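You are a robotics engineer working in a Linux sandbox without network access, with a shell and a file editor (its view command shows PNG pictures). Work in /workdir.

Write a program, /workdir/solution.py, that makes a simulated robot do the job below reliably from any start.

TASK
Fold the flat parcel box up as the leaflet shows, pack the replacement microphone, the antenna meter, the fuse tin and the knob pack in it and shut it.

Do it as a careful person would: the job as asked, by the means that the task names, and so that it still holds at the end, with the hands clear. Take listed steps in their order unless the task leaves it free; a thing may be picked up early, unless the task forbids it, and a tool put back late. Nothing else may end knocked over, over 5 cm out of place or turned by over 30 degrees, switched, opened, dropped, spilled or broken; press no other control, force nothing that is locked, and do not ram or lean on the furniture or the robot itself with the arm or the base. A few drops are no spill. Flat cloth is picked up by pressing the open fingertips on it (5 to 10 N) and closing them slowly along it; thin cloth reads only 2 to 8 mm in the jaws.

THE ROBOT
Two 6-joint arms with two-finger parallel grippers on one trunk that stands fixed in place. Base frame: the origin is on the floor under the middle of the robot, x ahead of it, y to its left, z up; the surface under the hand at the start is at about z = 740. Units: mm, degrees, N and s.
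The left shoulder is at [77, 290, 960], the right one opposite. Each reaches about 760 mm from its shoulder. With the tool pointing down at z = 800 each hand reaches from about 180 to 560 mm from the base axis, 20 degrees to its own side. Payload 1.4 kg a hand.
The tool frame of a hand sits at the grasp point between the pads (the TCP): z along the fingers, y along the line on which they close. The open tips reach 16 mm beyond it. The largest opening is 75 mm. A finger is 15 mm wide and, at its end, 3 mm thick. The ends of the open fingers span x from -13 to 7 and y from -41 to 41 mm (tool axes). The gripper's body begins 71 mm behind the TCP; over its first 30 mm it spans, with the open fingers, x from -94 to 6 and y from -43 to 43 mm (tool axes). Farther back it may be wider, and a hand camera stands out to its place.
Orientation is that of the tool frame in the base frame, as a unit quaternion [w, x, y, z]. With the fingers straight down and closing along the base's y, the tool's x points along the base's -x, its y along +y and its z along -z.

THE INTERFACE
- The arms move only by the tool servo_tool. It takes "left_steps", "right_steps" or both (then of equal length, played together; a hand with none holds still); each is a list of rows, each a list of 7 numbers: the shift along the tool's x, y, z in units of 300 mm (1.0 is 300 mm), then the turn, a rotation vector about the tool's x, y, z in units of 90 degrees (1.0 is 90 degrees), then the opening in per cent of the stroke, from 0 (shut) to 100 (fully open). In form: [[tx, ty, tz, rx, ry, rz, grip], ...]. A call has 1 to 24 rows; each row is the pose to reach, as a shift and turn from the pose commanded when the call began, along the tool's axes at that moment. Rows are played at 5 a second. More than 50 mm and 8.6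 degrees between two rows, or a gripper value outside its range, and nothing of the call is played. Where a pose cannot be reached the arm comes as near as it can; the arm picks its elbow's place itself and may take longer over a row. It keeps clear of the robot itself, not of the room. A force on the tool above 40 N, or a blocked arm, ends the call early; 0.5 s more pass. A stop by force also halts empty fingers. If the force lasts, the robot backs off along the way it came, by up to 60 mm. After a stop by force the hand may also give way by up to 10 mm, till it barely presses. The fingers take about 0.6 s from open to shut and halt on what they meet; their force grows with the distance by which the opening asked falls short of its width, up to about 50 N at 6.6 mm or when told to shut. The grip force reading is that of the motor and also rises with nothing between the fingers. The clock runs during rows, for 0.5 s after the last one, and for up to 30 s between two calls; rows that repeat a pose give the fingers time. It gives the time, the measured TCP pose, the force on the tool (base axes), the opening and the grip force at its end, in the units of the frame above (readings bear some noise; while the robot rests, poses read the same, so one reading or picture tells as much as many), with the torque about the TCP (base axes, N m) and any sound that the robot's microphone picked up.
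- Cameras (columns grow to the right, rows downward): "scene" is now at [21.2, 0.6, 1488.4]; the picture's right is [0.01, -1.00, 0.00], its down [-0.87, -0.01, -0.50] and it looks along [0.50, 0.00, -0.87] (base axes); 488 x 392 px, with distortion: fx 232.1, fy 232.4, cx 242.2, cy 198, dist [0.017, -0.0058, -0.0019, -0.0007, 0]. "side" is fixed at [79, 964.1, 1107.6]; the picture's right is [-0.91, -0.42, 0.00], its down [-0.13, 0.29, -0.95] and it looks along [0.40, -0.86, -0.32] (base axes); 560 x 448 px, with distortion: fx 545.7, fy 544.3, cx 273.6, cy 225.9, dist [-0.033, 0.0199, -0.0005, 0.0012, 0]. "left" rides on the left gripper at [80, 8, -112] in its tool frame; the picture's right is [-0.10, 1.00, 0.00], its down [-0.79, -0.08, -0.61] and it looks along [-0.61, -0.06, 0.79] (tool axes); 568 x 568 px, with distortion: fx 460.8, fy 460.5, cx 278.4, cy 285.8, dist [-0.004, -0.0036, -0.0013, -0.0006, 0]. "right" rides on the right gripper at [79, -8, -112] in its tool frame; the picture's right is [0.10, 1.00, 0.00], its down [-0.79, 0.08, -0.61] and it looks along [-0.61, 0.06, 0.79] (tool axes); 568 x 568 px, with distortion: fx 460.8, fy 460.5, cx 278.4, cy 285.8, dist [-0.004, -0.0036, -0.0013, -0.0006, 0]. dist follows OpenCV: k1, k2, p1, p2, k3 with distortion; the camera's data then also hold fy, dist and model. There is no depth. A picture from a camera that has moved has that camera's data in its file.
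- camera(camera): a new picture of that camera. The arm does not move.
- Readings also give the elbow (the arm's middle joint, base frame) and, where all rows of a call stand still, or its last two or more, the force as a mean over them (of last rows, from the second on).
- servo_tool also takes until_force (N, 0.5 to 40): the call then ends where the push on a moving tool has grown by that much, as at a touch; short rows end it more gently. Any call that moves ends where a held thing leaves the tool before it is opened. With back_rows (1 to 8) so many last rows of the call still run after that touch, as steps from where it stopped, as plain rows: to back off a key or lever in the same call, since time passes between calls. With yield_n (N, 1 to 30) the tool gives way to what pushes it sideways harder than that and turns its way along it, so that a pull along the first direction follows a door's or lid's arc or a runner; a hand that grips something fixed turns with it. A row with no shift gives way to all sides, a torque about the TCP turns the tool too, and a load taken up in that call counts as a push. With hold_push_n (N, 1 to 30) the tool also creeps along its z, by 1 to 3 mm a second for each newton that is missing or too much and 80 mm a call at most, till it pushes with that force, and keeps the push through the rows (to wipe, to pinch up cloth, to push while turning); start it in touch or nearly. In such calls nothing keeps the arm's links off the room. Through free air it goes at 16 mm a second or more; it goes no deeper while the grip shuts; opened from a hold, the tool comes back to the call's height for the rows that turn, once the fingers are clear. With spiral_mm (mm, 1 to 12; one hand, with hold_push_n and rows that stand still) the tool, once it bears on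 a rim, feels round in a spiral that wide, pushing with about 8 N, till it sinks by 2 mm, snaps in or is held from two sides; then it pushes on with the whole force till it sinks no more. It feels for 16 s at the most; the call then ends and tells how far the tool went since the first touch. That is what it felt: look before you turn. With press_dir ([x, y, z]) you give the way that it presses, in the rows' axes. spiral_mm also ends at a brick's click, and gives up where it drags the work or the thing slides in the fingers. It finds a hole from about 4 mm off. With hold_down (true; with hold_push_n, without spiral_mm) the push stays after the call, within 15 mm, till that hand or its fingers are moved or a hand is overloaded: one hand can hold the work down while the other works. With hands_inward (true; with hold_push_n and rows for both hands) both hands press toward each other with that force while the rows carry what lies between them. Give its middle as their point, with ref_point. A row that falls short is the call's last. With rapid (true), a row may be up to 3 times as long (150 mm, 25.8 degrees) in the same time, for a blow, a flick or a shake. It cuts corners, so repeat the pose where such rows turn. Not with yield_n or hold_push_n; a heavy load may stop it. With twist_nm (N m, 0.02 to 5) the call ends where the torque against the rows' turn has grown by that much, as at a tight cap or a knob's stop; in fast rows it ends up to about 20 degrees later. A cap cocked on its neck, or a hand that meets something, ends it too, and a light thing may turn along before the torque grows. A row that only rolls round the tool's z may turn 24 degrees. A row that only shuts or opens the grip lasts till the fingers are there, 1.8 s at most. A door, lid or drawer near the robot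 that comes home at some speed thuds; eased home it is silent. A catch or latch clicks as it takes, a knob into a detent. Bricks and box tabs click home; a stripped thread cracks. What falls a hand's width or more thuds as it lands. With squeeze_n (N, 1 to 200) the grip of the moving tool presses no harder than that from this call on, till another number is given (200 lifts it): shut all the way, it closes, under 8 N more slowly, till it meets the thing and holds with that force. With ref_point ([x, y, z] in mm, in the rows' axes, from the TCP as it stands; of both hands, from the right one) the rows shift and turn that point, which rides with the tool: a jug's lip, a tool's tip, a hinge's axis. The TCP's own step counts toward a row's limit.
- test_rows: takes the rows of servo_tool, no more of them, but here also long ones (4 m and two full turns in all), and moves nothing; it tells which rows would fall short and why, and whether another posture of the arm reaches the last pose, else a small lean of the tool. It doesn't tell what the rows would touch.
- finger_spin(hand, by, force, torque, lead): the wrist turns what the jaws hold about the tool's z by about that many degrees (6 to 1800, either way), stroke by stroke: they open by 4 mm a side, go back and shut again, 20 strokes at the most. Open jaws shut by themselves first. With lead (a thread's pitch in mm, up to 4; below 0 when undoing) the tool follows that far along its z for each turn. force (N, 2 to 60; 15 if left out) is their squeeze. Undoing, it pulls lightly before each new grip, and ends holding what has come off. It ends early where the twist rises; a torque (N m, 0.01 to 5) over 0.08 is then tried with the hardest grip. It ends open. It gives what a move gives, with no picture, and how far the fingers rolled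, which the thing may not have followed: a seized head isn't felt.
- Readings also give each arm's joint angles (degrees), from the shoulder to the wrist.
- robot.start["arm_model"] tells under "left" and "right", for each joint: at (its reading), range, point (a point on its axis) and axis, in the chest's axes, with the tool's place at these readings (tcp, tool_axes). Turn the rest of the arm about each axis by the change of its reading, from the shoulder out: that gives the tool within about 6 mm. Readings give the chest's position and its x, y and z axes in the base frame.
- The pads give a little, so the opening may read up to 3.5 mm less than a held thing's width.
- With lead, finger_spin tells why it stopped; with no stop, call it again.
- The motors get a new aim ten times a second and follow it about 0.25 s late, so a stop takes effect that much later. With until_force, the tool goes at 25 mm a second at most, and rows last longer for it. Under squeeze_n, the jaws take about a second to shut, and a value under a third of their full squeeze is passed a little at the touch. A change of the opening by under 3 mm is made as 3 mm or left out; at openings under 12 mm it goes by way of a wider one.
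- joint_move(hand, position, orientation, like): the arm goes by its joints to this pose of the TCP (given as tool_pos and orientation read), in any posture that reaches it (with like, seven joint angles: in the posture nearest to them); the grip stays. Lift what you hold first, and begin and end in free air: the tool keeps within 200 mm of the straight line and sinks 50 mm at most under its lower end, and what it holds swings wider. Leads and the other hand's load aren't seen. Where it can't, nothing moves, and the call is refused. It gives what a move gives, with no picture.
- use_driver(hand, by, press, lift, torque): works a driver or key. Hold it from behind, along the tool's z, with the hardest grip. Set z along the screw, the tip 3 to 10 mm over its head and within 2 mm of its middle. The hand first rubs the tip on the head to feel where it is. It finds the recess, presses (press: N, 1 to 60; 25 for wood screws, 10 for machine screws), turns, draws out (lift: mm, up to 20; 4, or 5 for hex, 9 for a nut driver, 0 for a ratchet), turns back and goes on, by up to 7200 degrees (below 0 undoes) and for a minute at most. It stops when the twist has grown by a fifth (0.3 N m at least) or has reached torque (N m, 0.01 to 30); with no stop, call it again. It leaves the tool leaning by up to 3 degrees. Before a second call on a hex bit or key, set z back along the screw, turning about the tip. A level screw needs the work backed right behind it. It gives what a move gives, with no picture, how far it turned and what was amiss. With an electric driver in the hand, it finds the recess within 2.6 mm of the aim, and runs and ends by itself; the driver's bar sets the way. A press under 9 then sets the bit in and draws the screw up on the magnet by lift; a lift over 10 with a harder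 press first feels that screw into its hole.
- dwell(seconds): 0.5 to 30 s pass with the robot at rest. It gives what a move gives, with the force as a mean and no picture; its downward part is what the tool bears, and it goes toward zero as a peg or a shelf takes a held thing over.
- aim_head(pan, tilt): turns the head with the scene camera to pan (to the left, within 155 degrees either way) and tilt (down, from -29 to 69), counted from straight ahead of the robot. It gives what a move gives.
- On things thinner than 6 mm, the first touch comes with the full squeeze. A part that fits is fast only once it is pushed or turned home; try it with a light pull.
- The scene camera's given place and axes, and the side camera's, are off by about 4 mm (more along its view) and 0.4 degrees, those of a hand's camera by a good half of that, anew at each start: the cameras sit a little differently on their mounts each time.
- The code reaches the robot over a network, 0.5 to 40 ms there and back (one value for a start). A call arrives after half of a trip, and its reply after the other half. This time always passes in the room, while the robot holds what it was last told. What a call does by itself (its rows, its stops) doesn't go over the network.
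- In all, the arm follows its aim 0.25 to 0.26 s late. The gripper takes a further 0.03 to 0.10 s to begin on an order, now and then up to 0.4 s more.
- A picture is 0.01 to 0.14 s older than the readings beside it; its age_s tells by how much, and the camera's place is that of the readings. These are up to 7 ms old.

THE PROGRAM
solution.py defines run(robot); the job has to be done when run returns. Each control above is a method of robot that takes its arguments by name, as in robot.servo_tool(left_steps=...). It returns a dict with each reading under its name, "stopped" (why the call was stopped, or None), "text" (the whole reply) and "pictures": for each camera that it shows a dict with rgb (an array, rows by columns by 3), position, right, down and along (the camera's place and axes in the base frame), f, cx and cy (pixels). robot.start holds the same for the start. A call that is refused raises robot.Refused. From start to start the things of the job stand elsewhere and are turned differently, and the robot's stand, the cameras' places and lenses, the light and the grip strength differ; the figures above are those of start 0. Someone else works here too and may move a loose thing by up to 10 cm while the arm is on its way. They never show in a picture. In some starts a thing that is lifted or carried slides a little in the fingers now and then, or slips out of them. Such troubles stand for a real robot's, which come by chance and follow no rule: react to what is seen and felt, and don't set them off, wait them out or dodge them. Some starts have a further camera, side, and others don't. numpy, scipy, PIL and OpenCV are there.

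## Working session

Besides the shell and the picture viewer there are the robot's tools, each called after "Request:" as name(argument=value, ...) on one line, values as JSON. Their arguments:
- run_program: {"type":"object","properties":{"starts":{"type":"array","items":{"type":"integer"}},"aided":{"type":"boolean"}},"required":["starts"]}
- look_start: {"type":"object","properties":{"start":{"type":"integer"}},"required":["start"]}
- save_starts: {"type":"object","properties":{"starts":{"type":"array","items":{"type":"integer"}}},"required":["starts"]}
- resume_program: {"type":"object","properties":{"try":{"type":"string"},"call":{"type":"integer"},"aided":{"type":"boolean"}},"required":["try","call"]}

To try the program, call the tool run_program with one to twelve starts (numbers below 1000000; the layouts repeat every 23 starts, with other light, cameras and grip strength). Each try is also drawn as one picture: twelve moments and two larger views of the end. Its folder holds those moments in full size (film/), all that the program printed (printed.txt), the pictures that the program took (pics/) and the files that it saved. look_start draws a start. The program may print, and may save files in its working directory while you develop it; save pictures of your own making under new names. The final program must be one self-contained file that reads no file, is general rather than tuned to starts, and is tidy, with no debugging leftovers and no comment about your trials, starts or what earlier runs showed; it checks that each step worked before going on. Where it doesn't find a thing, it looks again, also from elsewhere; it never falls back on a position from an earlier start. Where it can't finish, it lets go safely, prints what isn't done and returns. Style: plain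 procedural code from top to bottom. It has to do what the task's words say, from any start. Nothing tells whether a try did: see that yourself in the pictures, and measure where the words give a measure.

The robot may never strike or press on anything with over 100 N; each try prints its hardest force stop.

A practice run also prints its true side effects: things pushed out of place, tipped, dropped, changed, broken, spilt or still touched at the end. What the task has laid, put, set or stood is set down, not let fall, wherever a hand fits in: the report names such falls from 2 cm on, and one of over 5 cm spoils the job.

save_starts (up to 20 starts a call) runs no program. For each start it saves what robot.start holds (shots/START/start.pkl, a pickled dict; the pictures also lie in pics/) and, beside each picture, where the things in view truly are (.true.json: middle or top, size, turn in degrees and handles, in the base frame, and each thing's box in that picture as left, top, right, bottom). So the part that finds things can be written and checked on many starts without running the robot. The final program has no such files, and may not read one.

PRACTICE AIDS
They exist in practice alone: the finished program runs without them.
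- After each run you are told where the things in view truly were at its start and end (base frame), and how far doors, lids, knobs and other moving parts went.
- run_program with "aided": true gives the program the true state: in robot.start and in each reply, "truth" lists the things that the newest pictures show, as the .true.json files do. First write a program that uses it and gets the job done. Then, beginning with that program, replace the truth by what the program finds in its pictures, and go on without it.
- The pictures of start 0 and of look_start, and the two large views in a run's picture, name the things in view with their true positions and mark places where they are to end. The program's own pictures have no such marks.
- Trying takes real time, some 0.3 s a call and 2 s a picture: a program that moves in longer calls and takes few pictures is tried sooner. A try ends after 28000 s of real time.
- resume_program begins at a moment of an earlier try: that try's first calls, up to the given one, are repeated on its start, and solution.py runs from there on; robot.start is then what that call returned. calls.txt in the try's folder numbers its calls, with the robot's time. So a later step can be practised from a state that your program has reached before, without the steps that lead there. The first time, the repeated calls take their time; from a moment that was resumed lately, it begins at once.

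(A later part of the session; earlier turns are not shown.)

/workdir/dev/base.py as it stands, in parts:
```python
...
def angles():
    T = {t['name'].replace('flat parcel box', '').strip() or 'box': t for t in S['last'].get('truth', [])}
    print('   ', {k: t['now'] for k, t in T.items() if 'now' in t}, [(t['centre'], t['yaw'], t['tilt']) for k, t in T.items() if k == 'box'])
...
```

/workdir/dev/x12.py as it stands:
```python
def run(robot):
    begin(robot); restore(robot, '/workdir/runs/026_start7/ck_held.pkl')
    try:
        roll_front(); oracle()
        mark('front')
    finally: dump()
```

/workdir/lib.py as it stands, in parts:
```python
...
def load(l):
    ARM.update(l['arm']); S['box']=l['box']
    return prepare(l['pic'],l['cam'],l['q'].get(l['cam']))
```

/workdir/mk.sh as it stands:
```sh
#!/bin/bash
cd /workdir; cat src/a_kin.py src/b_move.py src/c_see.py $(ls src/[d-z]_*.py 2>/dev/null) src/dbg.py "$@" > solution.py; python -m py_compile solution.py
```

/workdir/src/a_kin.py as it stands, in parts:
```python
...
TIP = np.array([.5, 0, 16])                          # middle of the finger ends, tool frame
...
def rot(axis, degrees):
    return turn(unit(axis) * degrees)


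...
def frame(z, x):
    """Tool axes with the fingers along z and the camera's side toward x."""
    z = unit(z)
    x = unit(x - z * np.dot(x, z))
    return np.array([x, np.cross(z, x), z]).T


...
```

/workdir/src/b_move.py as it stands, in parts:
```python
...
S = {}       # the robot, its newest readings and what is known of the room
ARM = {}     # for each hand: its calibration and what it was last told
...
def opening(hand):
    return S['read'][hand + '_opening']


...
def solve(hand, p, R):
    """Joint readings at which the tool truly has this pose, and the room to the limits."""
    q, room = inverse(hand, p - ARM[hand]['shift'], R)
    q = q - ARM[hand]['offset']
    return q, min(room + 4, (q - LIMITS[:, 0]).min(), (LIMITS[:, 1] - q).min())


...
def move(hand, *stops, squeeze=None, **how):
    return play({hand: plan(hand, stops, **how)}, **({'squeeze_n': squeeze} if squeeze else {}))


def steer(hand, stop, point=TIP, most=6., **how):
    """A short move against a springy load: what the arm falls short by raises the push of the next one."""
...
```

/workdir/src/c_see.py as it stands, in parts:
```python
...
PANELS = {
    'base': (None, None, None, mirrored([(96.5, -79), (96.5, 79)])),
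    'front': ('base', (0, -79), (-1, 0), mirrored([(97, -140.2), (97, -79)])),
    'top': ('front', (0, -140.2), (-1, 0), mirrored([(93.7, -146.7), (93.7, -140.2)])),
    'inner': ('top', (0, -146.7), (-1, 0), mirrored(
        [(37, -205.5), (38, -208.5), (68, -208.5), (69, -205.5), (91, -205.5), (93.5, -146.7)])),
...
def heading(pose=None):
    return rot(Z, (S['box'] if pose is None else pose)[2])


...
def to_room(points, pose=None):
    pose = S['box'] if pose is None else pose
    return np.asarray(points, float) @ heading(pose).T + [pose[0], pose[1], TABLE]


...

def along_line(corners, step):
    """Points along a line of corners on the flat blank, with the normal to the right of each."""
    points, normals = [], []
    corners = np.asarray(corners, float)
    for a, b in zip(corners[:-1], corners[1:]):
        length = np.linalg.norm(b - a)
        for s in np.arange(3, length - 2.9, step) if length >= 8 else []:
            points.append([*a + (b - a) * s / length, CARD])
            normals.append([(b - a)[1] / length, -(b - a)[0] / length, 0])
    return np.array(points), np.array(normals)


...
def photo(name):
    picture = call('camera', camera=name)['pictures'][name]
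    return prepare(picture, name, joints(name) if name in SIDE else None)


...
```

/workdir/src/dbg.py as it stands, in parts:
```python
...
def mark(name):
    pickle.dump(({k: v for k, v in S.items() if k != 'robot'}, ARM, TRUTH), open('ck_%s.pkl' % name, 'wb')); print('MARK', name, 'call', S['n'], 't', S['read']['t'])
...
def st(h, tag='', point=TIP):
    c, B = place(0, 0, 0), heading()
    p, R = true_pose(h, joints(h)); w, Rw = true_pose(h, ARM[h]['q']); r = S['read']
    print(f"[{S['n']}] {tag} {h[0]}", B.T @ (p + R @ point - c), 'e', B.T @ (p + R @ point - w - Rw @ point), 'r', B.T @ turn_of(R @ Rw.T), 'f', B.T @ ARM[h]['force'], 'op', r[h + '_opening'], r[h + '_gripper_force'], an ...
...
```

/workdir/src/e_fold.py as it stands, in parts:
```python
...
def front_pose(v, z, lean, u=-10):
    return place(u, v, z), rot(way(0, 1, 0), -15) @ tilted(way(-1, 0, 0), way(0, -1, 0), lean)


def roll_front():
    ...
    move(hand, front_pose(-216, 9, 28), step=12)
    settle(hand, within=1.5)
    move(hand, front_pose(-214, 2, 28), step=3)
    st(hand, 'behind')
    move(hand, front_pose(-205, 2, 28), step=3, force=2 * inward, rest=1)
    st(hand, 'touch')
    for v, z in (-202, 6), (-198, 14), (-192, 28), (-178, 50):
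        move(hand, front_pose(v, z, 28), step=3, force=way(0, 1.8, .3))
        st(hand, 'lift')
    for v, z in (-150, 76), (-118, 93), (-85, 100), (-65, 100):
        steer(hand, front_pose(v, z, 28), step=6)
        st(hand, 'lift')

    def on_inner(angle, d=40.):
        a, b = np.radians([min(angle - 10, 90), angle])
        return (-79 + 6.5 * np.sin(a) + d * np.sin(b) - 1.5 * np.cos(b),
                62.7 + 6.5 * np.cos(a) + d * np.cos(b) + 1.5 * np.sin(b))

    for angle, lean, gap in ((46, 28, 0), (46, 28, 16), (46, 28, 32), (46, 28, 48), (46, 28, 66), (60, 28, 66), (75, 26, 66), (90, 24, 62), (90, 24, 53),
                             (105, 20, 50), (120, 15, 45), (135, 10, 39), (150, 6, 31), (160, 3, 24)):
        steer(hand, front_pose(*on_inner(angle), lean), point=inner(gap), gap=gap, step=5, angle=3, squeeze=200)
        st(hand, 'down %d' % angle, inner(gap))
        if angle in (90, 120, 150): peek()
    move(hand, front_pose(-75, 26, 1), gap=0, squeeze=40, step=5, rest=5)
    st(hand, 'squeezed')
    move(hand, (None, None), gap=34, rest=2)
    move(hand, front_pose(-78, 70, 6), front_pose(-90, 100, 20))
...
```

Request:
resume_program(try="026_start7", call=285, aided=true)

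```text
start 7: the program ran to its end; ended at 700 s after 168 calls; force stops 0; side effects: pz box is still touched; picture: runs/029_start7/film.png
truly, at the start (base frame, mm): flat parcel box middle [440.0, 136.0, 741.0], turned 7.0 degrees; replacement microphone middle [419.0, -250.0, 752.0], turned -96.0 degrees; flat parcel box inside top [440.0, 138.0, 743.0], turned 7.0 degrees; antenna meter middle [541.0, -155.0, 751.0], turned 112.0 degrees; fuse tin middle [448.0, -146.0, 749.0], turned 87.0 degrees; knob pack middle [325.0, -83.0, 750.0], turned -172.0 degrees; flat parcel box left side middle [314.0, 121.0, 741.0], turned to 0.0 degrees (shut 90.0, open 0.0); flat parcel box left front ear middle [326.0, 17.0, 741.0], turned to -0.0 degrees (shut 90.0, open 0.0); flat parcel box left back ear middle [302.0, 226.0, 741.0], turned to 0.0 degrees (shut 90.0, open 0.0); flat parcel box inner wall middle [461.0, -40.0, 741.0], turned to -0.0 degrees (shut 90.0, open 0.0); flat parcel box front wall middle [453.0, 27.0, 741.0], turned to -0.0 degrees (shut 90.0, open 0.0); flat parcel box back wall middle [427.0, 245.0, 741.0], turned to -0.0 degrees (shut 90.0, open 0.0); flat parcel box wall top middle [457.0, -7.0, 741.0], turned to -0.0 degrees (shut 90.0, open 0.0); flat parcel box left lid wing middle [300.0, 339.0, 741.0], turned to 0.0 degrees (shut 90.0, open 0.0); flat parcel box right side middle [566.0, 151.0, 741.0], turned to -0.0 degrees (shut 90.0, open 0.0); flat parcel box lid middle [415.0, 349.0, 741.0], turned to 0.0 degrees (shut 90.0, open 0.0)
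truly, at the end (base frame, mm): flat parcel box middle [386.0, 178.0, 741.0], turned -2.0 degrees; replacement microphone middle [419.0, -250.0, 752.0], turned -96.0 degrees; flat parcel box inside top [386.0, 180.0, 743.0], turned -2.0 degrees; antenna meter middle [541.0, -155.0, 751.0], turned 112.0 degrees; fuse tin middle [448.0, -146.0, 749.0], turned 87.0 degrees; knob pack middle [325.0, -83.0, 750.0], turned -172.0 degrees; flat parcel box inner wall middle [384.0, 87.0, 813.0], turned to 38.3 degrees (shut 90.0, open 0.0); flat parcel box wall top middle [383.0, 62.0, 793.0], turned to 54.3 degrees (shut 90.0, open 0.0); flat parcel box back wall middle [389.0, 288.0, 742.0], turned to 0.2 degrees (shut 90.0, open 0.0); flat parcel box left back ear middle [321.0, 260.0, 772.0], turned to 81.6 degrees (shut 90.0, open 0.0); flat parcel box right back ear middle [458.0, 252.0, 774.0], turned to 88.9 degrees (shut 90.0, open 0.0); flat parcel box front wall middle [383.0, 80.0, 766.0], turned to 51.5 degrees (shut 90.0, open 0.0); flat parcel box left front ear middle [316.0, 103.0, 772.0], turned to 88.1 degrees (shut 90.0, open 0.0); flat parcel box left side middle [289.0, 181.0, 772.0], turned to 89.0 degrees (shut 90.0, open 0.0); flat parcel box right side middle [485.0, 175.0, 772.0], turned to 85.9 degrees (shut 90.0, open 0.0); flat parcel box right front ear middle [453.0, 100.0, 774.0], turned to 88.7 degrees (shut 90.0, open 0.0)
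truly, parts that move: flat parcel box left side turns from 90 (shut) to 0 (open) degrees: 0 at the start, 0 to 148.4 on the way, 89 at the end; flat parcel box left front ear turns from 90 (shut) to 0 (open) degrees: -0 at the start, -28 to 152.4 on the way, 88.1 at the end; flat parcel box left back ear turns from 90 (shut) to 0 (open) degrees: 0 at the start, -28.4 to 152.5 on the way, 81.6 at the end; flat parcel box inner wall turns from 90 (shut) to 0 (open) degrees: -0 at the start, -0 to 77.2 on the way, 38.3 at the end; flat parcel box front wall turns from 90 (shut) to 0 (open) degrees: -0 at the start, -0.9 to 90.4 on the way, 51.5 at the end; flat parcel box back wall turns from 90 (shut) to 0 (open) degrees: -0 at the start, -0.8 to 1.2 on the way, 0.2 at the end; flat parcel box wall top turns from 90 (shut) to 0 (open) degrees: -0 at the start, -0.3 to 97.3 on the way, 54.3 at the end; flat parcel box left lid wing turns from 90 (shut) to 0 (open) degrees: 0 at the start, 0 to 0.1 on the way, 0.1 at the end
3 0.5 0.6] f [-0.5  2.5 -1.4] op 0.0 40.5 FW=83 RFE=88 box [386, 178, 741] -2 0 
[431] down 46 r [-11.8 -48.5  98.2] e [-1.8 -1.   1.4] r [0.4 0.5 0.4] f [-0.2  2.9 -1.8] op 0.0 40.5 FW=90 LFE=90 RFE=91 box [386, 178, 741] -2 0 
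[432] down 46 r [-11.4 -40.8  99.8] e [-1.4  6.6  3. ] r [ 0.8 -0.1  0.4] f [-0.1  2.  -1.6] op 16.1 0.0 IW=25 WT=27 box [386, 178, 741] -2 0 ROOM 38
[433] down 46 r [-11.6 -36.3 102.2] e [-1.6 11.1  5.4] r [ 1.5 -0.6  0.6] f [-0.1  0.6 -1.3] op 31.8 0.7 IW=26 box [386, 178, 741] -2 0 ROOM 38
[434] down 46 r [ -8.  -38.4 103.6] e [2.  9.  6.8] r [ 1.3 -1.1  0.5] f [-0.2 -0.5 -1.3] op 47.9 0.1 IW=25 box [386, 178, 741] -2 0 ROOM 38
[435] down 46 r [ -5.9 -43.7 101.7] e [4.1 3.7 4.9] r [ 0.5 -0.9 -0.3] f [-0.5 -0.8 -1.5] op 66.1 0.2 WT=25 box [386, 178, 741] -2 0 ROOM 38
[436] down 60 r [ -6.5 -41.2  94.6] e [ 3.5 -1.1  6.5] r [ 0.4 -0.7 -0.2] f [-0.5  0.1 -2.6] op 66.1 0.5 IW=27 WT=29 box [386, 178, 741] -2 0 ROOM 34
[437] down 75 r [ -6.2 -35.8  83.3] e [ 3.8 -0.9  6.1] r [ 0.9  0.2 -0.2] f [-0.6  1.  -3.6] op 66.1 0.3 IW=31 RFE=92 WT=40 box [386, 178, 741] -2 0 ROOM 30
[438] down 90 r [ -6.  -32.2  69.4] e [4.  0.4 4. ] r [ 1.  -0.  -0.6] f [-0.8  1.3 -4.1] op 62.3 0.4 RFE=94 WT=59 box [386, 178, 741] -2 0 ROOM 28
[440] down 90 r [ -6.9 -32.   66.4] e [3.1 0.6 1. ] r [ 0.8  0.1 -0.7] f [-1.   1.2 -4.1] op 53.5 0.4 WT=63 box [386, 178, 741] -2 0 ROOM 26
[442] down 105 r [ -7.1 -32.9  61. ] e [2.9 0.6 7.2] r [ 1.3  0.1 -0. ] f [-1.   1.9 -5.3] op 50.4 0.5 IW=34 RFE=96 WT=66 box [386, 178, 741] -2 0 ROOM 27
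[443] down 120 r [ -8.3 -35.5  48. ] e [1.7 1.6 4. ] r [1.1 0.2 0. ] f [-0.9  1.9 -5.6] op 45.5 1.1 IW=40 RFE=93 RS=88 WT=78 box [386, 178, 741] -2 0 ROOM 24
[445] down 135 r [ -9.6 -41.1  35.7] e [0.4 2.  0.3] r [ 0.7  0.4 -0.1] f [-1.   1.7 -5.5] op 39.2 0.3 IW=38 RFE=91 RS=90 WT=96 box [386, 178, 741] -2 0 ROOM 25
[446] down 150 r [ -9.4 -49.1  30.2] e [0.6 2.1 1.4] r [ 0.6  0.3 -0.2] f [-1.   1.6 -5.5] op 29.4 2.1 IW=53 box [386, 178, 741] -2 0 ROOM 27
[448] down 160 r [ -9.4 -55.5  28.1] e [0.6 1.9 2.5] r [0.9 0.3 0.1] f [-1.   1.5 -5.7] op 22.8 2.9 IW=62 box [386, 178, 741] -2 0 ROOM 24
[449] squeezed r [ -6.6 -70.5  32.9] e [3.4 4.5 6.9] r [ 2.1  0.3 -0.3] f [0. 0. 0.] op 18.5 35.9 FW=89 IW=77 RFE=89 WT=87 box [386, 178, 743] -2 1 ROOM 25
[452] rest r [ -5.6 -92.2 101.7] e [ 4.4 -2.2  1.7] r [-0.6 -0.3 -0.8] f [0. 0. 0.] op 34.3 0.0 FW=51 IW=38 LFE=88 RS=85 WT=54 box [386, 178, 741] -2 0 ROOM 26
MARK front call 453 t 699.8
```

```bash
cd /workdir && grep -v "around\|gripped" runs/029_start7/printed.txt | head -38 | cut -c1-190
```

```text
[300] hold r [  75.2 -199.     0.3] e [-4.8 -2.  -3.9] r [-0.8  0.5  0.5] f [  0.   0. -20.] op 0.0 38.2 LBE=-12 LFE=-12? LS=88 RBE=-3 RFE=-3 RS=85 box [389, 174, 742] -1 0 
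[310] waited l [-82.9 -41.4  45.9] e [-1.3  0.6 -0.5] r [ 0.2  0.5 -0.4] f [0. 0. 0.] op 2.4 23.1 LFE=152 LS=86 box [387, 174, 743] -1 1 
[314] rest l [-51.7 -78.3  93.1] e [ 8.6 -3.2  1.9] r [-0.9 -1.6  0.3] f [0. 0. 0.] op 30.4 0.1 LFE=88 box [388, 174, 742] -1 0 
[326] hold r [ -70.7 -193.3   -0.2] e [-10.7  -1.3  -5.9] r [-0.5  1.6  0.9] f [  0.   0. -20.] op 0.0 38.2  box [388, 174, 742] -1 0 
[340] waited l [ 83.2 -42.9  49.3] e [ 1.6 -1.   3. ] r [ 0.1 -0.6  0.1] f [0. 0. 0.] op 2.4 25.2 RFE=152 RS=87 box [388, 174, 743] -1 0 
[344] rest l [ 67.6 -77.4  88.3] e [ 4.4 -1.3 -5.8] r [ 0.  -0.9  0.3] f [0. 0. 0.] op 30.4 0.2 RFE=89 RS=85 box [388, 174, 742] -1 0 
[356] waited l [-81.6  43.2  45.7] e [-0.   1.2 -0.7] r [ 0.3 -0.   0.4] f [0. 0. 0.] op 2.4 27.6 LBE=152 box [388, 174, 742] -1 0 
[360] rest l [-58.7  75.3  89.1] e [ 5.7 -0.5 -1. ] r [-0.6 -1.1  0.3] f [0. 0. 0.] op 30.4 0.1 LBE=82 box [388, 174, 742] -1 0 
[373] waited l [82.9 41.6 45.7] e [ 1.3 -0.3 -0.7] r [-0.  -0.3 -0.4] f [0. 0. 0.] op 2.4 26.0 RBE=152 RS=87 box [388, 174, 742] -1 0 
[377] rest l [64.1 76.2 85.3] e [ 2.6 -0.3 -6.9] r [ 0.  -0.3  0. ] f [0. 0. 0.] op 30.1 0.0 RBE=89 RS=85 box [388, 174, 742] -1 0 
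MARK ears call 378 t 600.8
[391] press l [ -23.7 -135.     2.7] e [-1.7  1.2 -1.2] r [-0.8  1.2  0.6] f [  0.   0. -18.] op 74.5 0.0  box [386, 171, 742] -1 0 
[393] sq l [ -22.5 -140.5    3.3] e [-0.5 -4.9 -0.6] r [-1.9  0.4  0.7] f [  0.   0. -18.] op 67.5 5.2 WT=1 box [386, 171, 742] -1 0 
[394] roll 10 l [ -22.7 -139.     3.7] e [-0.7 -2.6 -0.2] r [-1.   0.2  0.9] f [  0.   0. -18.] op 67.2 3.4 IW=7 WT=7 box [386, 171, 742] -1 0 
[395] roll 20 l [ -22.9 -142.     4.2] e [-0.9 -3.7 -0.4] r [-0.7  0.3  0.6] f [  0.   0. -18.] op 63.0 4.9 IW=12 WT=12 box [386, 171, 742] -1 0 
[396] roll 30 l [ -23.  -141.4    4.9] e [-1.  -3.1 -0.2] r [-0.5  0.5  0.6] f [  0.   0. -18.] op 62.6 3.9 IW=14 WT=20 box [386, 171, 742] -1 0 
[397] roll 40 l [ -22.  -147.2    8.6] e [-0.  -5.6  0.2] r [ 0.1 -1.2 -0.7] f [  0.   0. -18.] op 53.5 7.9 IW=25 LS=89 RFE=86 WT=17 box [386, 172, 742] -1 0 
[398] back l [ -20.3 -149.1    5.2] e [  1.7 -12.9   1.3] r [-3.8 -0.1 -1.8] f [  0.   0. -18.] op 53.5 8.4 IW=20 WT=3 box [386, 172, 742] -1 0 
[400] clear l [ -23.6 -167.6   43.6] e [-1.6  3.1 -8.4] r [0.5 0.7 0.2] f [0. 0. 0.] op 74.9 0.0 IW=6 box [386, 178, 742] -2 0 
[412] hold l [-5.1 36.   4.3] e [-5.1  1.  -1.2] r [ 0.6  0.7 -0. ] f [  0.   0. -20.] op 0.0 0.1  box [386, 178, 741] -2 0 
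MARK held call 412 t 654.1
[421] behind r [  -9.2 -213.9    3.2] e [0.8 0.1 1.2] r [ 0.2  0.  -0. ] f [0. 0. 0.] op 0.0 40.5  box [386, 178, 741] -2 0 
[422] touch r [  -6.  -204.5    6.2] e [4.  0.5 4.2] r [ 1.  -0.7  0. ] f [-0.  2.  0.] op 0.0 40.6  box [386, 178, 741] -2 0 
[423] lift r [  -5.2 -204.1    7.9] e [ 4.8 -2.1  1.9] r [ 0.7 -0.6 -0.5] f [0.  1.8 0.3] op 0.0 41.1  box [386, 178, 741] -2 0 
[424] lift r [  -5.7 -203.2   13.2] e [ 4.3 -5.2 -0.8] r [-0.3 -0.1 -1.1] f [0.  1.8 0.3] op 0.0 40.7 IW=9 WT=6 box [386, 178, 741] -2 0 
[425] lift r [  -5.4 -199.8   24.8] e [ 4.6 -7.8 -3.2] r [-0.8 -0.1 -1.1] f [0.  1.8 0.3] op 0.0 40.4 FW=1 IW=13 WT=9 box [386, 178, 741] -2 0 
[426] lift r [  -5.  -190.2   45.5] e [  5.  -12.2  -4.5] r [-1.6 -0.1 -1.4] f [0.  1.8 0.3] op 0.0 40.8 FW=6 IW=20 WT=15 box [386, 178, 741] -2 0 
[427] lift r [  -3.8 -157.7   75.1] e [ 6.2 -7.7 -0.9] r [-0.8 -0.7 -1.2] f [-0.5  3.  -0.1] op 0.0 40.5 FW=15 IW=31 WT=29 box [386, 178, 741] -2 0 
[428] lift r [  -3.6 -113.2  101.8] e [6.4 4.8 8.8] r [ 1.9 -1.3 -0. ] f [-0.8  3.  -1. ] op 0.0 40.4 FW=43 IW=29 WT=31 box [386, 178, 741] -2 0 
[429] lift r [-10.9 -81.6 102.7] e [-0.9  3.4  2.7] r [ 1.2 -0.   0.3] f [-0.6  2.8 -1.2] op 0.0 40.4 FW=71 IW=22 WT=24 box [386, 178, 741] -2 0 
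[430] lift r [-11.5 -62.  102.2] e [-1.5  3.   2.2] r [1.3 0.5 0.6] f [-0.5  2.5 -1.4] op 0.0 40.5 FW=83 RFE=88 box [386, 178, 741] -2 0 
[431] down 46 r [-11.8 -48.5  98.2] e [-1.8 -1.   1.4] r [0.4 0.5 0.4] f [-0.2  2.9 -1.8] op 0.0 40.5 FW=90 LFE=90 RFE=91 box [386, 178, 741] -2 0 
[432] down 46 r [-11.4 -40.8  99.8] e [-1.4  6.6  3. ] r [ 0.8 -0.1  0.4] f [-0.1  2.  -1.6] op 16.1 0.0 IW=25 WT=27 box [386, 178, 741] -2 0 ROOM 38
[433] down 46 r [-11.6 -36.3 102.2] e [-1.6 11.1  5.4] r [ 1.5 -0.6  0.6] f [-0.1  0.6 -1.3] op 31.8 0.7 IW=26 box [386, 178, 741] -2 0 ROOM 38
[434] down 46 r [ -8.  -38.4 103.6] e [2.  9.  6.8] r [ 1.3 -1.1  0.5] f [-0.2 -0.5 -1.3] op 47.9 0.1 IW=25 box [386, 178, 741] -2 0 ROOM 38
[435] down 46 r [ -5.9 -43.7 101.7] e [4.1 3.7 4.9] r [ 0.5 -0.9 -0.3] f [-0.5 -0.8 -1.5] op 66.1 0.2 WT=25 box [386, 178, 741] -2 0 ROOM 38
[436] down 60 r [ -6.5 -41.2  94.6] e [ 3.5 -1.1  6.5] r [ 0.4 -0.7 -0.2] f [-0.5  0.1 -2.6] op 66.1 0.5 IW=27 WT=29 box [386, 178, 741] -2 0 ROOM 34
[437] down 75 r [ -6.2 -35.8  83.3] e [ 3.8 -0.9  6.1] r [ 0.9  0.2 -0.2] f [-0.6  1.  -3.6] op 66.1 0.3 IW=31 RFE=92 WT=40 box [386, 178, 741] -2 0 ROOM 30
```

```bash
cd /workdir && python - <<'E'
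s=open('src/e_fold.py').read()
a=s.index("    for angle, lean, gap in ((46, 28, 0)")
s=s[:a]+'''    for angle, d, lean, gap in ((46, 40, 28, 0), (46, 40, 28, 22), (46, 40, 28, 44), (50, 40, 28, 66), (62, 40, 28, 66), (75, 42, 26, 66),
                                (90, 44, 24, 62), (105, 45, 20, 56), (120, 46, 15, 51), (135, 48, 10, 44), (150, 50, 5, 36), (158, 51, 2, 30)):
        steer(hand, front_pose(*on_inner(angle, d), lean), point=inner(gap), gap=gap, step=5, angle=3, squeeze=200)
        if angle > 80: st(hand, 'down %d' % angle, inner(gap))
    mark('straddle')
    for squeeze in (12, 24, 36, 200):
        move(hand, front_pose(-72, 14, 0), gap=0, squeeze=squeeze, step=5, rest=6, force=(0, 0, -2))
        st(hand, 'squeezed')
        print(S['read']['text'][-200:])
        if opening(hand) < 13:
            break
    move(hand, (None, None), gap=34, rest=2)
    move(hand, front_pose(-78, 70, 6), front_pose(-90, 100, 20))
    photo(hand)
    st(hand, 'rest')
'''
s=s.replace("        st(hand, 'lift')\n","")
open('src/e_fold.py','w').write(s)
E
sed -i 's/026_start7/029_start7/' dev/x12.py; ./mk.sh dev/x12.py
```

```text
(no output)
```

Request:
resume_program(try="029_start7", call=412, aided=true)

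```text
start 7: the program ran to its end; ended at 706 s after 39 calls; force stops 0; side effects: pz box is still touched; picture: runs/030_start7/film.png
truly, at the start (base frame, mm): flat parcel box middle [440.0, 136.0, 741.0], turned 7.0 degrees; replacement microphone middle [419.0, -250.0, 752.0], turned -96.0 degrees; flat parcel box inside top [440.0, 138.0, 743.0], turned 7.0 degrees; antenna meter middle [541.0, -155.0, 751.0], turned 112.0 degrees; fuse tin middle [448.0, -146.0, 749.0], turned 87.0 degrees; knob pack middle [325.0, -83.0, 750.0], turned -172.0 degrees; flat parcel box left side middle [314.0, 121.0, 741.0], turned to 0.0 degrees (shut 90.0, open 0.0); flat parcel box left front ear middle [326.0, 17.0, 741.0], turned to -0.0 degrees (shut 90.0, open 0.0); flat parcel box left back ear middle [302.0, 226.0, 741.0], turned to 0.0 degrees (shut 90.0, open 0.0); flat parcel box inner wall middle [461.0, -40.0, 741.0], turned to -0.0 degrees (shut 90.0, open 0.0); flat parcel box front wall middle [453.0, 27.0, 741.0], turned to -0.0 degrees (shut 90.0, open 0.0); flat parcel box back wall middle [427.0, 245.0, 741.0], turned to -0.0 degrees (shut 90.0, open 0.0); flat parcel box wall top middle [457.0, -7.0, 741.0], turned to -0.0 degrees (shut 90.0, open 0.0); flat parcel box left lid wing middle [300.0, 339.0, 741.0], turned to 0.0 degrees (shut 90.0, open 0.0); flat parcel box right side middle [566.0, 151.0, 741.0], turned to -0.0 degrees (shut 90.0, open 0.0); flat parcel box lid middle [415.0, 349.0, 741.0], turned to 0.0 degrees (shut 90.0, open 0.0)
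truly, at the end (base frame, mm): flat parcel box middle [386.0, 178.0, 741.0], turned -2.0 degrees; replacement microphone middle [419.0, -250.0, 752.0], turned -96.0 degrees; flat parcel box inside top [386.0, 179.0, 743.0], turned -2.0 degrees; antenna meter middle [541.0, -155.0, 751.0], turned 112.0 degrees; fuse tin middle [448.0, -146.0, 749.0], turned 87.0 degrees; knob pack middle [325.0, -83.0, 750.0], turned -172.0 degrees; flat parcel box wall top middle [384.0, 102.0, 803.0], turned to 77.5 degrees (shut 90.0, open 0.0); flat parcel box back wall middle [389.0, 287.0, 741.0], turned to 0.1 degrees (shut 90.0, open 0.0); flat parcel box right back ear middle [456.0, 252.0, 773.0], turned to 88.9 degrees (shut 90.0, open 0.0); flat parcel box left back ear middle [320.0, 260.0, 773.0], turned to 81.6 degrees (shut 90.0, open 0.0); flat parcel box front wall middle [384.0, 99.0, 772.0], turned to 89.7 degrees (shut 90.0, open 0.0); flat parcel box inner wall middle [384.0, 106.0, 774.0], turned to 101.7 degrees (shut 90.0, open 0.0); flat parcel box left side middle [289.0, 180.0, 772.0], turned to 88.6 degrees (shut 90.0, open 0.0); flat parcel box right side middle [484.0, 175.0, 772.0], turned to 88.6 degrees (shut 90.0, open 0.0); flat parcel box lid middle [392.0, 392.0, 742.0], turned to -0.1 degrees (shut 90.0, open 0.0); flat parcel box left lid wing middle [277.0, 399.0, 742.0], turned to 0.1 degrees (shut 90.0, open 0.0)
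truly, parts that move: flat parcel box left side turns from 90 (shut) to 0 (open) degrees: 0 at the start, 0 to 90 on the way, 88.6 at the end; flat parcel box left front ear turns from 90 (shut) to 0 (open) degrees: -0 at the start, -12.3 to 152.4 on the way, 89.6 at the end; flat parcel box left back ear turns from 90 (shut) to 0 (open) degrees: 0 at the start, -12.5 to 152.5 on the way, 81.6 at the end; flat parcel box inner wall turns from 90 (shut) to 0 (open) degrees: -0 at the start, -0 to 108.4 on the way, 101.7 at the end; flat parcel box front wall turns from 90 (shut) to 0 (open) degrees: -0 at the start, -0.9 to 90.4 on the way, 89.7 at the end; flat parcel box back wall turns from 90 (shut) to 0 (open) degrees: -0 at the start, -0.8 to 0.2 on the way, 0.1 at the end; flat parcel box wall top turns from 90 (shut) to 0 (open) degrees: -0 at the start, -0.3 to 96.9 on the way, 77.5 at the end; flat parcel box left lid wing turns from 90 (shut) to 0 (open) degrees: 0 at the start, 0 to 0.1 on the way, 0.1 at the end
] down 90 r [-11.3 -26.6  66.2] e [-1.3  2.   0.8] r [0.7 0.2 0.7] f [ 0.5 -0.2 -3.4] op 62.3 1.2 FW=90 IW=31 LFE=90 RFE=95 WT=61 box [386, 178, 741] -2 0 ROOM 25
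[439] down 105 r [-10.4 -27.4  57.4] e [-0.4  1.2  4.9] r [0.9 0.6 0.4] f [ 0.8  0.1 -4.1] op 56.3 0.9 IW=37 WT=67 box [386, 178, 741] -2 0 ROOM 21
[440] down 120 r [ -9.3 -34.5  38.9] e [ 0.7 -2.5 -2.1] r [-0.4 -0.  -0.1] f [ 0.7  0.3 -4. ] op 52.1 0.6 IW=39 RFE=93 RS=89 WT=88 box [386, 178, 741] -2 0 ROOM 20
[441] down 135 r [ -8.5 -36.   32. ] e [1.5 1.5 2.2] r [ 0.6 -0.1  0.2] f [ 0.6  0.3 -4.2] op 44.4 0.3 FW=88 RFE=90 WT=96 box [386, 178, 741] -2 0 ROOM 21
[442] down 150 r [ -7.4 -44.6  22.5] e [2.6 1.6 2.4] r [ 0.6  0.  -0.2] f [ 0.4  0.2 -4.4] op 37.1 0.5 IW=52 box [386, 178, 741] -2 0 ROOM 23
[443] down 158 r [ -7.2 -49.3  17.9] e [2.8 2.7 1.9] r [ 0.6 -0.3  0.1] f [ 0.3  0.1 -4.5] op 30.1 0.7 IW=59 box [386, 178, 741] -2 0 ROOM 20
MARK straddle call 443 t 695.5
[444] squeezed r [ -6.  -67.2  17. ] e [4.  4.8 3. ] r [1.5 0.  0. ] f [ 0.  0. -2.] op 24.8 12.8 IW=65 box [386, 178, 741] -2 0 ROOM 21
 z of: [60.0, -10.0]
chest position: [-0.2, -0.1, 959.9]
chest axes: [[1.0, 0.0, 0.0003], [0.0, 1.0, 0.0002], [-0.0003, -0.0002, 1.0]]
head pan, tilt: [15.1, 62.1]
stops so far: 1, the hardest at 40 N
[445] squeezed r [ -6.3 -67.6  16.9] e [3.7 4.4 2.9] r [1.4 0.1 0. ] f [ 0.  0. -2.] op 24.1 23.0 IW=69 WT=93 box [386, 178, 741] -2 0 ROOM 22
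 z of: [60.0, -10.0]
chest position: [-0.2, -0.1, 959.9]
chest axes: [[1.0, 0.0, 0.0003], [0.0, 1.0, 0.0002], [-0.0003, -0.0002, 1.0]]
head pan, tilt: [15.1, 62.1]
stops so far: 1, the hardest at 40 N
[446] squeezed r [ -6.2 -67.4  17.4] e [3.8 4.6 3.4] r [ 1.4  0.1 -0.1] f [ 0.  0. -2.] op 22.8 29.5 IW=75 WT=88 box [386, 178, 741] -2 0 ROOM 22
 z of: [60.0, -10.0]
chest position: [-0.2, -0.1, 959.9]
chest axes: [[1.0, 0.0, 0.0004], [0.0, 1.0, 0.0003], [-0.0004, -0.0003, 1.0]]
head pan, tilt: [15.1, 62.1]
stops so far: 1, the hardest at 40 N
[447] squeezed r [ -6.  -74.8  17.5] e [ 4.  -2.8  3.5] r [-0.2  0.  -0.3] f [ 0.  0. -2.] op 8.8 37.0 FW=89 IW=108 WT=71 box [386, 178, 741] -2 0 ROOM 22
 z of: [60.0, -10.0]
chest position: [-0.2, -0.1, 959.9]
chest axes: [[1.0, 0.0, 0.0004], [0.0, 1.0, 0.0002], [-0.0004, -0.0002, 1.0]]
head pan, tilt: [15.1, 62.1]
stops so far: 1, the hardest at 40 N
[450] rest r [-10.6 -97.7  97.2] e [-0.6 -7.7 -2.8] r [-2.3  0.3 -0.9] f [0. 0. 0.] op 33.6 0.0 IW=101 WT=77 box [386, 178, 741] -2 0 ROOM 22
MARK front call 451 t 706.3
```

```bash
cd /workdir && grep -il "click\|sound\|heard" runs/030_start7/* 2>/dev/null; tail -12 runs/030_start7/calls.txt | cut -c1-200; cat off.py lib.py; python - <<'E'
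s=open('/workdir/src/c_see.py').read()
s=s.replace('''def along_line(''','''def folded(name, fold):
    """The turn and shift that bring a panel of the flat blank to its place, with the creases at these angles."""
    parent, point, axis, outline = PANELS[name]
    if parent is None:
        return np.eye(3), 1.5 * Z
    R, shift = folded(parent, fold)
    bend, point = rot([*axis, 0], fold[name]), np.r_[point, 0]
    return R @ bend, shift + R @ (point - bend @ point)


def on_panel(name, point, along, camera, **angles):
    """A tool pose given on a panel of the flat blank: its place, the fingers' direction and the camera's side."""
    R, shift = folded(name, {**S['fold'], **angles})
    return to_room(R @ point + shift), frame(heading() @ R @ along, heading() @ R @ camera)


def along_line(''',1)
open('/workdir/src/c_see.py','w').write(s)
E
cat > t10.py <<'E'
from lib import *
import pickle
s,a,t=pickle.load(open('runs/030_start7/ck_front.pkl','rb')); S.update(s); ARM.update(a)
print(S['box'], {h:ARM[h]['offset'].round(1) for h in ARM})
S['fold']={k:0 for k in PANELS}
for B in (30,52,70,88):
  for end,e in (('near',-1),('far',1)):
    for c in (1,-1):
      for tilt in (0,):
        ok=[]
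        for W in range(0,161,10):
            p,R=on_panel(end+' wing',[e*131.5,245,0],[-e*np.sin(np.radians(tilt)),-np.cos(np.radians(tilt)),0],[e*c,0,0],back=B,**{end+' wing':W})
            q,room=solve('left',p-R@TIP,R); ok.append('%4d'%room)
        print(B,end,'camera out' if c>0 else 'camera in ',tilt,''.join(ok))
for B in (0,30,52,90):
  for u in (-30,):
    ok=[]
    for F in range(0,131,10):
        p,R=on_panel('flap',[u,318,0],-Y,-X,back=B,flap=F); q,room=solve('left',p-R@TIP,R); ok.append('%4d'%room)
    print('flap',B,''.join(ok))
E
python t10.py
```

```text
runs/030_start7/solution.py
440 691.4 s servo_tool
441 692.5 s servo_tool
442 694.2 s servo_tool
443 695.5 s servo_tool
444 697.6 s servo_tool
445 699.5 s servo_tool
446 702.0 s servo_tool
447 703.9 s servo_tool
448 705.0 s servo_tool
449 706.3 s servo_tool
450 706.3 s camera
451 706.3 s camera
from lib import *
for h in SIDE: ARM[h]=dict(offset=np.zeros(6),shift=np.zeros(3))
def Q(h,p,R,point=TIP): return solve(h,p-R@point,R)
def gap2(a,b,ga=75,gb=75): return int(arm_gap(dict(left=a,right=b),dict(left=ga,right=gb)))
import glob
exec(''.join(open(f).read() for f in sorted(glob.glob('/workdir/src/[a-z]_*.py'))))
import pickle,json,time,sys
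from PIL import Image
np.set_printoptions(precision=2,suppress=True,linewidth=200)
def load(l):
    ARM.update(l['arm']); S['box']=l['box']
    return prepare(l['pic'],l['cam'],l['q'].get(l['cam']))
[384.07 174.95  -1.22] {'left': array([-0.1,  0.8,  1.2, -5. , -0.4,  4.2]), 'right': array([ 0. , -0.1,  1. ,  1.9,  1.4, -0.2])}
30 near camera out 0   -3  -3  -3  -3  -3  -3  -3  -3  -3  -3  -2  -2  -2  -2  -2  -2  -2
30 near camera in  0    1   0  -6 -18 -29 -41 -52 -59 -48 -36 -25 -14  -9  -9 -10 -10 -11
30 far camera out 0  -35 -35 -35 -35 -35 -35 -35 -35 -35 -34 -34 -34 -34 -34 -34 -34 -34
30 far camera in  0  -90 -86 -79 -71 -61 -51 -39 -38 -39 -39 -32 -43 -55 -57 -46 -34 -23
52 near camera out 0   13  13  13  13  13  13  14  14  14  14  14  14  14  14  14  14   4
52 near camera in  0   -4 -16 -29 -42 -55 -55 -41 -29 -16  -5   6  11  11  11  11  10  10
52 far camera out 0  -30 -20 -10  -1  -1  -1  -1  -1  -2  -2  -2  -2  -2  -2  -2  -2  -3
52 far camera in  0  -41 -38 -32 -25 -21 -21 -13  -7  -3   0  -4 -15 -27 -38 -50 -62 -49
70 near camera out 0   21  21  21  21  21  21  21  21  21  21  21  21  21  11   1  -8 -18
70 near camera in  0  -30 -45 -64 -49 -35 -22  -9   2  13  20  21  21  20  20  20  19  19
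70 far camera out 0  -46 -36 -26 -16  -6   3   9   9   9   8   8   8   8   8   8   8   8
70 far camera in  0  -21 -19 -15 -15 -15  -5   0   2   5   8  10   3  -7 -19 -30 -42 -55
88 near camera out 0   23  23  23  23  23  23  23  23  23  23  16   6  -3 -13 -23 -33 -44
88 near camera in  0  -56 -41 -27 -14  -2   9  19  23  23  23  22  22  22  21  21  21  20
88 far camera out 0  -62 -51 -41 -31 -21 -11  -1   8  10  10  10  10  10   9   9   9   9
88 far camera in  0  -19 -19 -17 -14 -14  -9  -3   1   4   7  10  12   8  -2 -13 -25 -37
flap 0 -105 -82 -57 -35 -23  -1  12  24  34  42  48  54  58  47
flap 30  -46 -23 -10   0   9  17  23  28  32  35  37  37  28  19
flap 52   -9  -2   4   9  12  15  17  17  16  12   6  -5 -23 -45
flap 90    2   0  -2  -6 -12 -19 -28 -39 -50 -62 -72 -81 -88 -93
```

```bash
cd /workdir && cat > t10.py <<'E'
from lib import *
import pickle
s,a,t=pickle.load(open('runs/030_start7/ck_front.pkl','rb')); S.update(s); ARM.update(a)
for h in ARM: ARM[h]['offset']*=0
S['fold']={k:0 for k in PANELS}
for box in ((385,60,0),(360,60,0),(385,60,-15),(385,60,15),(385,60,30),(385,120,15)):
  S['box']=np.array(box,float); print(box)
  for B in (52,75):
   for end,e in (('near',-1),('far',1)):
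    for c in (1,-1):
        ok=[]
        for W in range(0,161,20):
            p,R=on_panel(end+' wing',[e*131.5,245,0],-Y,[e*c,0,0],back=B,**{end+' wing':W})
            q,room=solve('left',p-R@TIP,R); ok.append('%4d'%room)
        print('  ',B,end.ljust(4),'out' if c>0 else 'in ',''.join(ok),end=' |' if c>0 else '\n')
  for B in (0,52,90):
    ok=[]
    for F in range(0,131,20):
        p,R=on_panel('flap',[-30,318,0],-Y,-X,back=B,flap=F); q,room=solve('left',p-R@TIP,R); ok.append('%4d'%room)
    print('   flap',B,''.join(ok),end=' |')
  print()
E
python t10.py
```

```text
(385, 60, 0)
   52 near out   36  37  37  37  37  34  14  -6 -26 |   52 near in   -39 -54 -25   0  22  35  35  34  34
   52 far  out  -53 -32 -12   7  23  23  23  22  22 |   52 far  in    -6   0   7  13  19  20  -1 -23 -48
   75 near out   35  35  35  35  22   2 -17 -38 -58 |   75 near in   -37 -10  13  33  34  33  32  31  31
   75 far  out  -52 -51 -31 -11   8  20  20  19  19 |   75 far  in   -15 -16  -9   2  11  17  18  -2 -25
   flap 0  -53 -12  18  38  49  53  50 |   flap 52   13  18  17  12   1 -15 -40 |   flap 90    4 -11 -40 -52 -68 -84 -99 |
(360, 60, 0)
   52 near out   36  36  36  36  36  35  15  -4 -24 |   52 near in   -36 -56 -26   0  22  35  35  35  35
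   52 far  out  -52 -32 -12   7  27  26  26  26  26 |   52 far  in    10  11  15  19  23  20   0 -24 -48
   75 near out   35  35  35  35  20   0 -19 -40 -60 |   75 near in   -33  -6  17  34  34  34  33  32  32
   75 far  out  -51 -52 -32 -11   8  24  23  23  23 |   75 far  in     4   3   6  11  17  21  20  -1 -24
   flap 0  -52  -7  21  40  52  55  53 |   flap 52   15  20  19  14   3 -13 -35 |   flap 90    7  -7 -29 -54 -68 -83 -98 |
(385, 60, -15)
   52 near out   21  21  21  21  21  21  21  10  -9 |   52 near in   -20 -45 -51 -26  -2  19  18  17  15
   52 far  out  -40 -20  -6  -7  -9 -11 -14 -14 -14 |   52 far  in   -77 -69 -53 -32 -14   0 -16 -39 -60
   75 near out   28  28  28  28  28  23   3 -16 -36 |   75 near in   -55 -41 -14   8  28  27  25  24  23
   75 far  out  -58 -38 -18   1   5   5   4   4   3 |   75 far  in   -62 -58 -46 -28  -9   7   4 -17 -41
   flap 0 -120 -72 -20  14  34  47  53 |   flap 52   -7   5  13  15  12   0 -32 |   flap 90    1  -6 -21 -46 -64 -87-106 |
(385, 60, 15)
   52 near out   25  24  24  24  24   8 -12 -32 -52 |   52 near in   -41  -8  17  24  30  35  39  41  42
   52 far  out  -56 -47 -27  -6  13  33  43  43  43 |   52 far  in    31  31  33  35  38  36  16  -5 -29
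   75 near out   40  40  37  17  -3 -23 -43 -59 -39 |   75 near in    -1  21  40  39  38  37  37  36  37
   75 far  out  -38 -58 -45 -25  -5  14  30  30  30 |   75 far  in    17  15  16  18  22  26  30  13  -8
   flap 0  -17  17  42  47  43  46  47 |   flap 52   28  26  19   8  -5 -23 -43 |   flap 90    6 -15 -44 -56 -69 -82 -95 |
(385, 60, 30)
   52 near out    9   9   9   7 -13 -33 -54 -48 -28 |   52 near in     4  10  15  19  23  26  27  27  25
   52 far  out  -39 -59 -43 -23  -3  16  36  44  44 |   52 far  in    51  50  51  52  54  50  37  16  -5
   75 near out   41  29   9 -10 -30 -51 -52 -32 -11 |   75 near in    28  43  42  41  40  40  40  40  41
   75 far  out  -22 -42 -61 -40 -20   0  19  38  38 |   75 far  in    30  28  28  28  30  33  35  31  10
   flap 0    8  33  29  20  21  31  43 |   flap 52   36  31  19   5 -10 -27 -43 |   flap 90    8 -17 -47 -60 -80 -84 -93 |
(385, 120, 15)
   52 near out   31  31  31  31  30  30  10  -9 -29 |   52 near in   -41 -47 -15  10  32  38  39  39  40
   52 far  out  -55 -35 -15   4  24  33  33  33  33 |   52 far  in    21  22  24  27  30  25   3 -19 -44
   75 near out   36  36  36  32  12  -8 -28 -48 -54 |   75 near in   -19   6  28  36  36  35  35  35  35
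   75 far  out  -47 -56 -36 -16   4  24  28  28  28 |   75 far  in    15  14  15  18  22  25  25   4 -18
   flap 0  -31   2  29  46  49  47  51 |   flap 52   19  22  20  13   1 -14 -33 |   flap 90    8  -7 -28 -56 -69 -83 -96 |
```

```bash
cd /workdir && cat > t10.py <<'E'
from lib import *
import pickle
s,a,t=pickle.load(open('runs/030_start7/ck_front.pkl','rb')); S.update(s); ARM.update(a)
for h in ARM: ARM[h]['offset']*=0
S['fold']={k:0 for k in PANELS}
for box in ((385,175,0),(385,60,0),(385,60,10),(400,60,20),(400,30,15)):
  S['box']=np.array(box,float); print(box)
  for B,L in ((52,0),(70,0),(88,0),(88,20),(88,35)):
    print('  ',B,'%2d'%L,end='')
    for end,e,c in (('near',-1,1),('near',-1,-1),('far',1,-1)):
        ok=[]
        for W in (0,30,60,90,120,140,155):
            p,R=on_panel(end+' wing',[e*131.5,245,0],-Y,[e*c,0,0],back=B,lid=L,**{end+' wing':W})
            q,room=solve('left',p-R@TIP,R); ok.append('%4d'%room)
        print(' |',end.ljust(4),'out' if c>0 else 'in',''.join(ok),end='')
    print()
E
python t10.py
```

```text
(385, 175, 0)
   52  0 | near out   19  19  20  20  20  19   4 | near in   -9 -47 -36   0  17  17  16 | far  in  -37 -21  -5   5 -21 -45 -60
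   70  0 | near out   27  27  27  27  16  -3 -19 | near in  -36 -43  -3  26  26  25  25 | far  in  -18 -10   5  14  -2 -25 -43
   88  0 | near out   28  28  28  21  -9 -29 -44 | near in  -49  -8  25  28  27  26  26 | far  in  -18 -12   2  12  13  -8 -25
   88 20 | near out   22  22  22   0 -31 -51 -57 | near in  -21  14  23  22  20  19  19 | far  in  -34 -32 -13   2  11   5 -10
   88 35 | near out   13  13  13 -15 -45 -57 -42 | near in   -6  15  15  14  11  10  10 | far  in  -54 -55 -38 -18   0   5   0
(385, 60, 0)
   52  0 | near out   36  37  37  37  14  -6 -21 | near in  -39 -39   0  32  35  34  34 | far  in   -6   3  13  21  -1 -23 -42
   70  0 | near out   36  36  36  18 -11 -31 -47 | near in  -46  -5  28  35  34  33  32 | far  in   -9  -6   7  17  14  -6 -24
   88  0 | near out   28  28  27  -2 -32 -53 -55 | near in  -19  15  28  26  24  23  23 | far  in  -36 -39 -24   0  13   7  -9
   88 20 | near out   13  13  12 -18 -48 -55 -40 | near in   -4  15  13   9   7   6   6 | far  in  -75 -81 -70 -43 -17  -2   2
   88 35 | near out   -1  -1  -1 -28 -58 -45 -30 | near in    2   1  -1  -6 -12 -13 -13 | far  in -110-117-107 -81 -47 -24 -26
(385, 60, 10)
   52  0 | near out   31  31  31  28  -1 -22 -37 | near in  -60 -12  23  37  44  45  45 | far  in   23  24  29  34  10 -11 -29
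   70  0 | near out   41  41  31   1 -28 -49 -59 | near in  -20  16  41  40  38  38  38 | far  in   15  15  19  25  25   4 -12
   88  0 | near out   29  29  13 -16 -47 -56 -41 | near in   -1  29  27  25  24  24  24 | far  in  -12 -20 -10   4  15  17   1
   88 20 | near out   10  10   0 -29 -59 -43 -28 | near in    7  10   7   4   2   2   2 | far  in  -64 -75 -68 -46 -18  -6   0
   88 35 | near out   -7  -7  -7 -37 -56 -36 -21 | near in   -4  -6 -11 -21 -28 -28 -29 | far  in -107-117-112 -91 -59 -35 -28
(400, 60, 20)
   52  0 | near out   21  21  20   6 -24 -44 -60 | near in  -19  15  24  31  37  39  39 | far  in   37  37  40  44  23   1 -15
   70  0 | near out   39  38  14 -16 -46 -56 -41 | near in    2  34  45  43  42  42  42 | far  in   24  23  25  30  35  15   0
   88  0 | near out   29  29   0 -29 -60 -43 -28 | near in   11  28  26  24  22  23  24 | far  in   -3 -12  -8   4  14  19  10
   88 20 | near out    5   5  -8 -38 -54 -34 -19 | near in    7   5   0  -3  -5  -4  -2 | far  in  -63 -78 -76 -58 -27 -21  -7
   88 35 | near out  -17 -16 -16 -44 -49 -29 -16 | near in  -12 -18 -31 -30 -36 -32 -30 | far  in -112-126-125-108 -79 -56 -39
(400, 30, 15)
   52  0 | near out   25  25  25   6 -24 -44 -59 | near in  -23  15  27  35  42  44  44 | far  in   34  34  37  42  22   1 -15
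   70  0 | near out   43  42  16 -13 -44 -59 -44 | near in   -2  30  44  42  41  41  41 | far  in   20  18  21  27  33  14  -2
   88  0 | near out   28  28   3 -26 -57 -46 -31 | near in    7  28  25  22  21  21  22 | far  in  -19 -32 -27  -9  10  16   9
   88 20 | near out    3   4  -6 -36 -57 -37 -22 | near in    6   3  -1  -8 -12 -10  -7 | far  in  -83 -97 -94 -75 -43 -20 -16
   88 35 | near out  -21 -21 -20 -42 -51 -31 -20 | near in  -14 -23 -30 -42 -50 -46 -40 | far  in -131-145-142-124 -94 -71 -54
```

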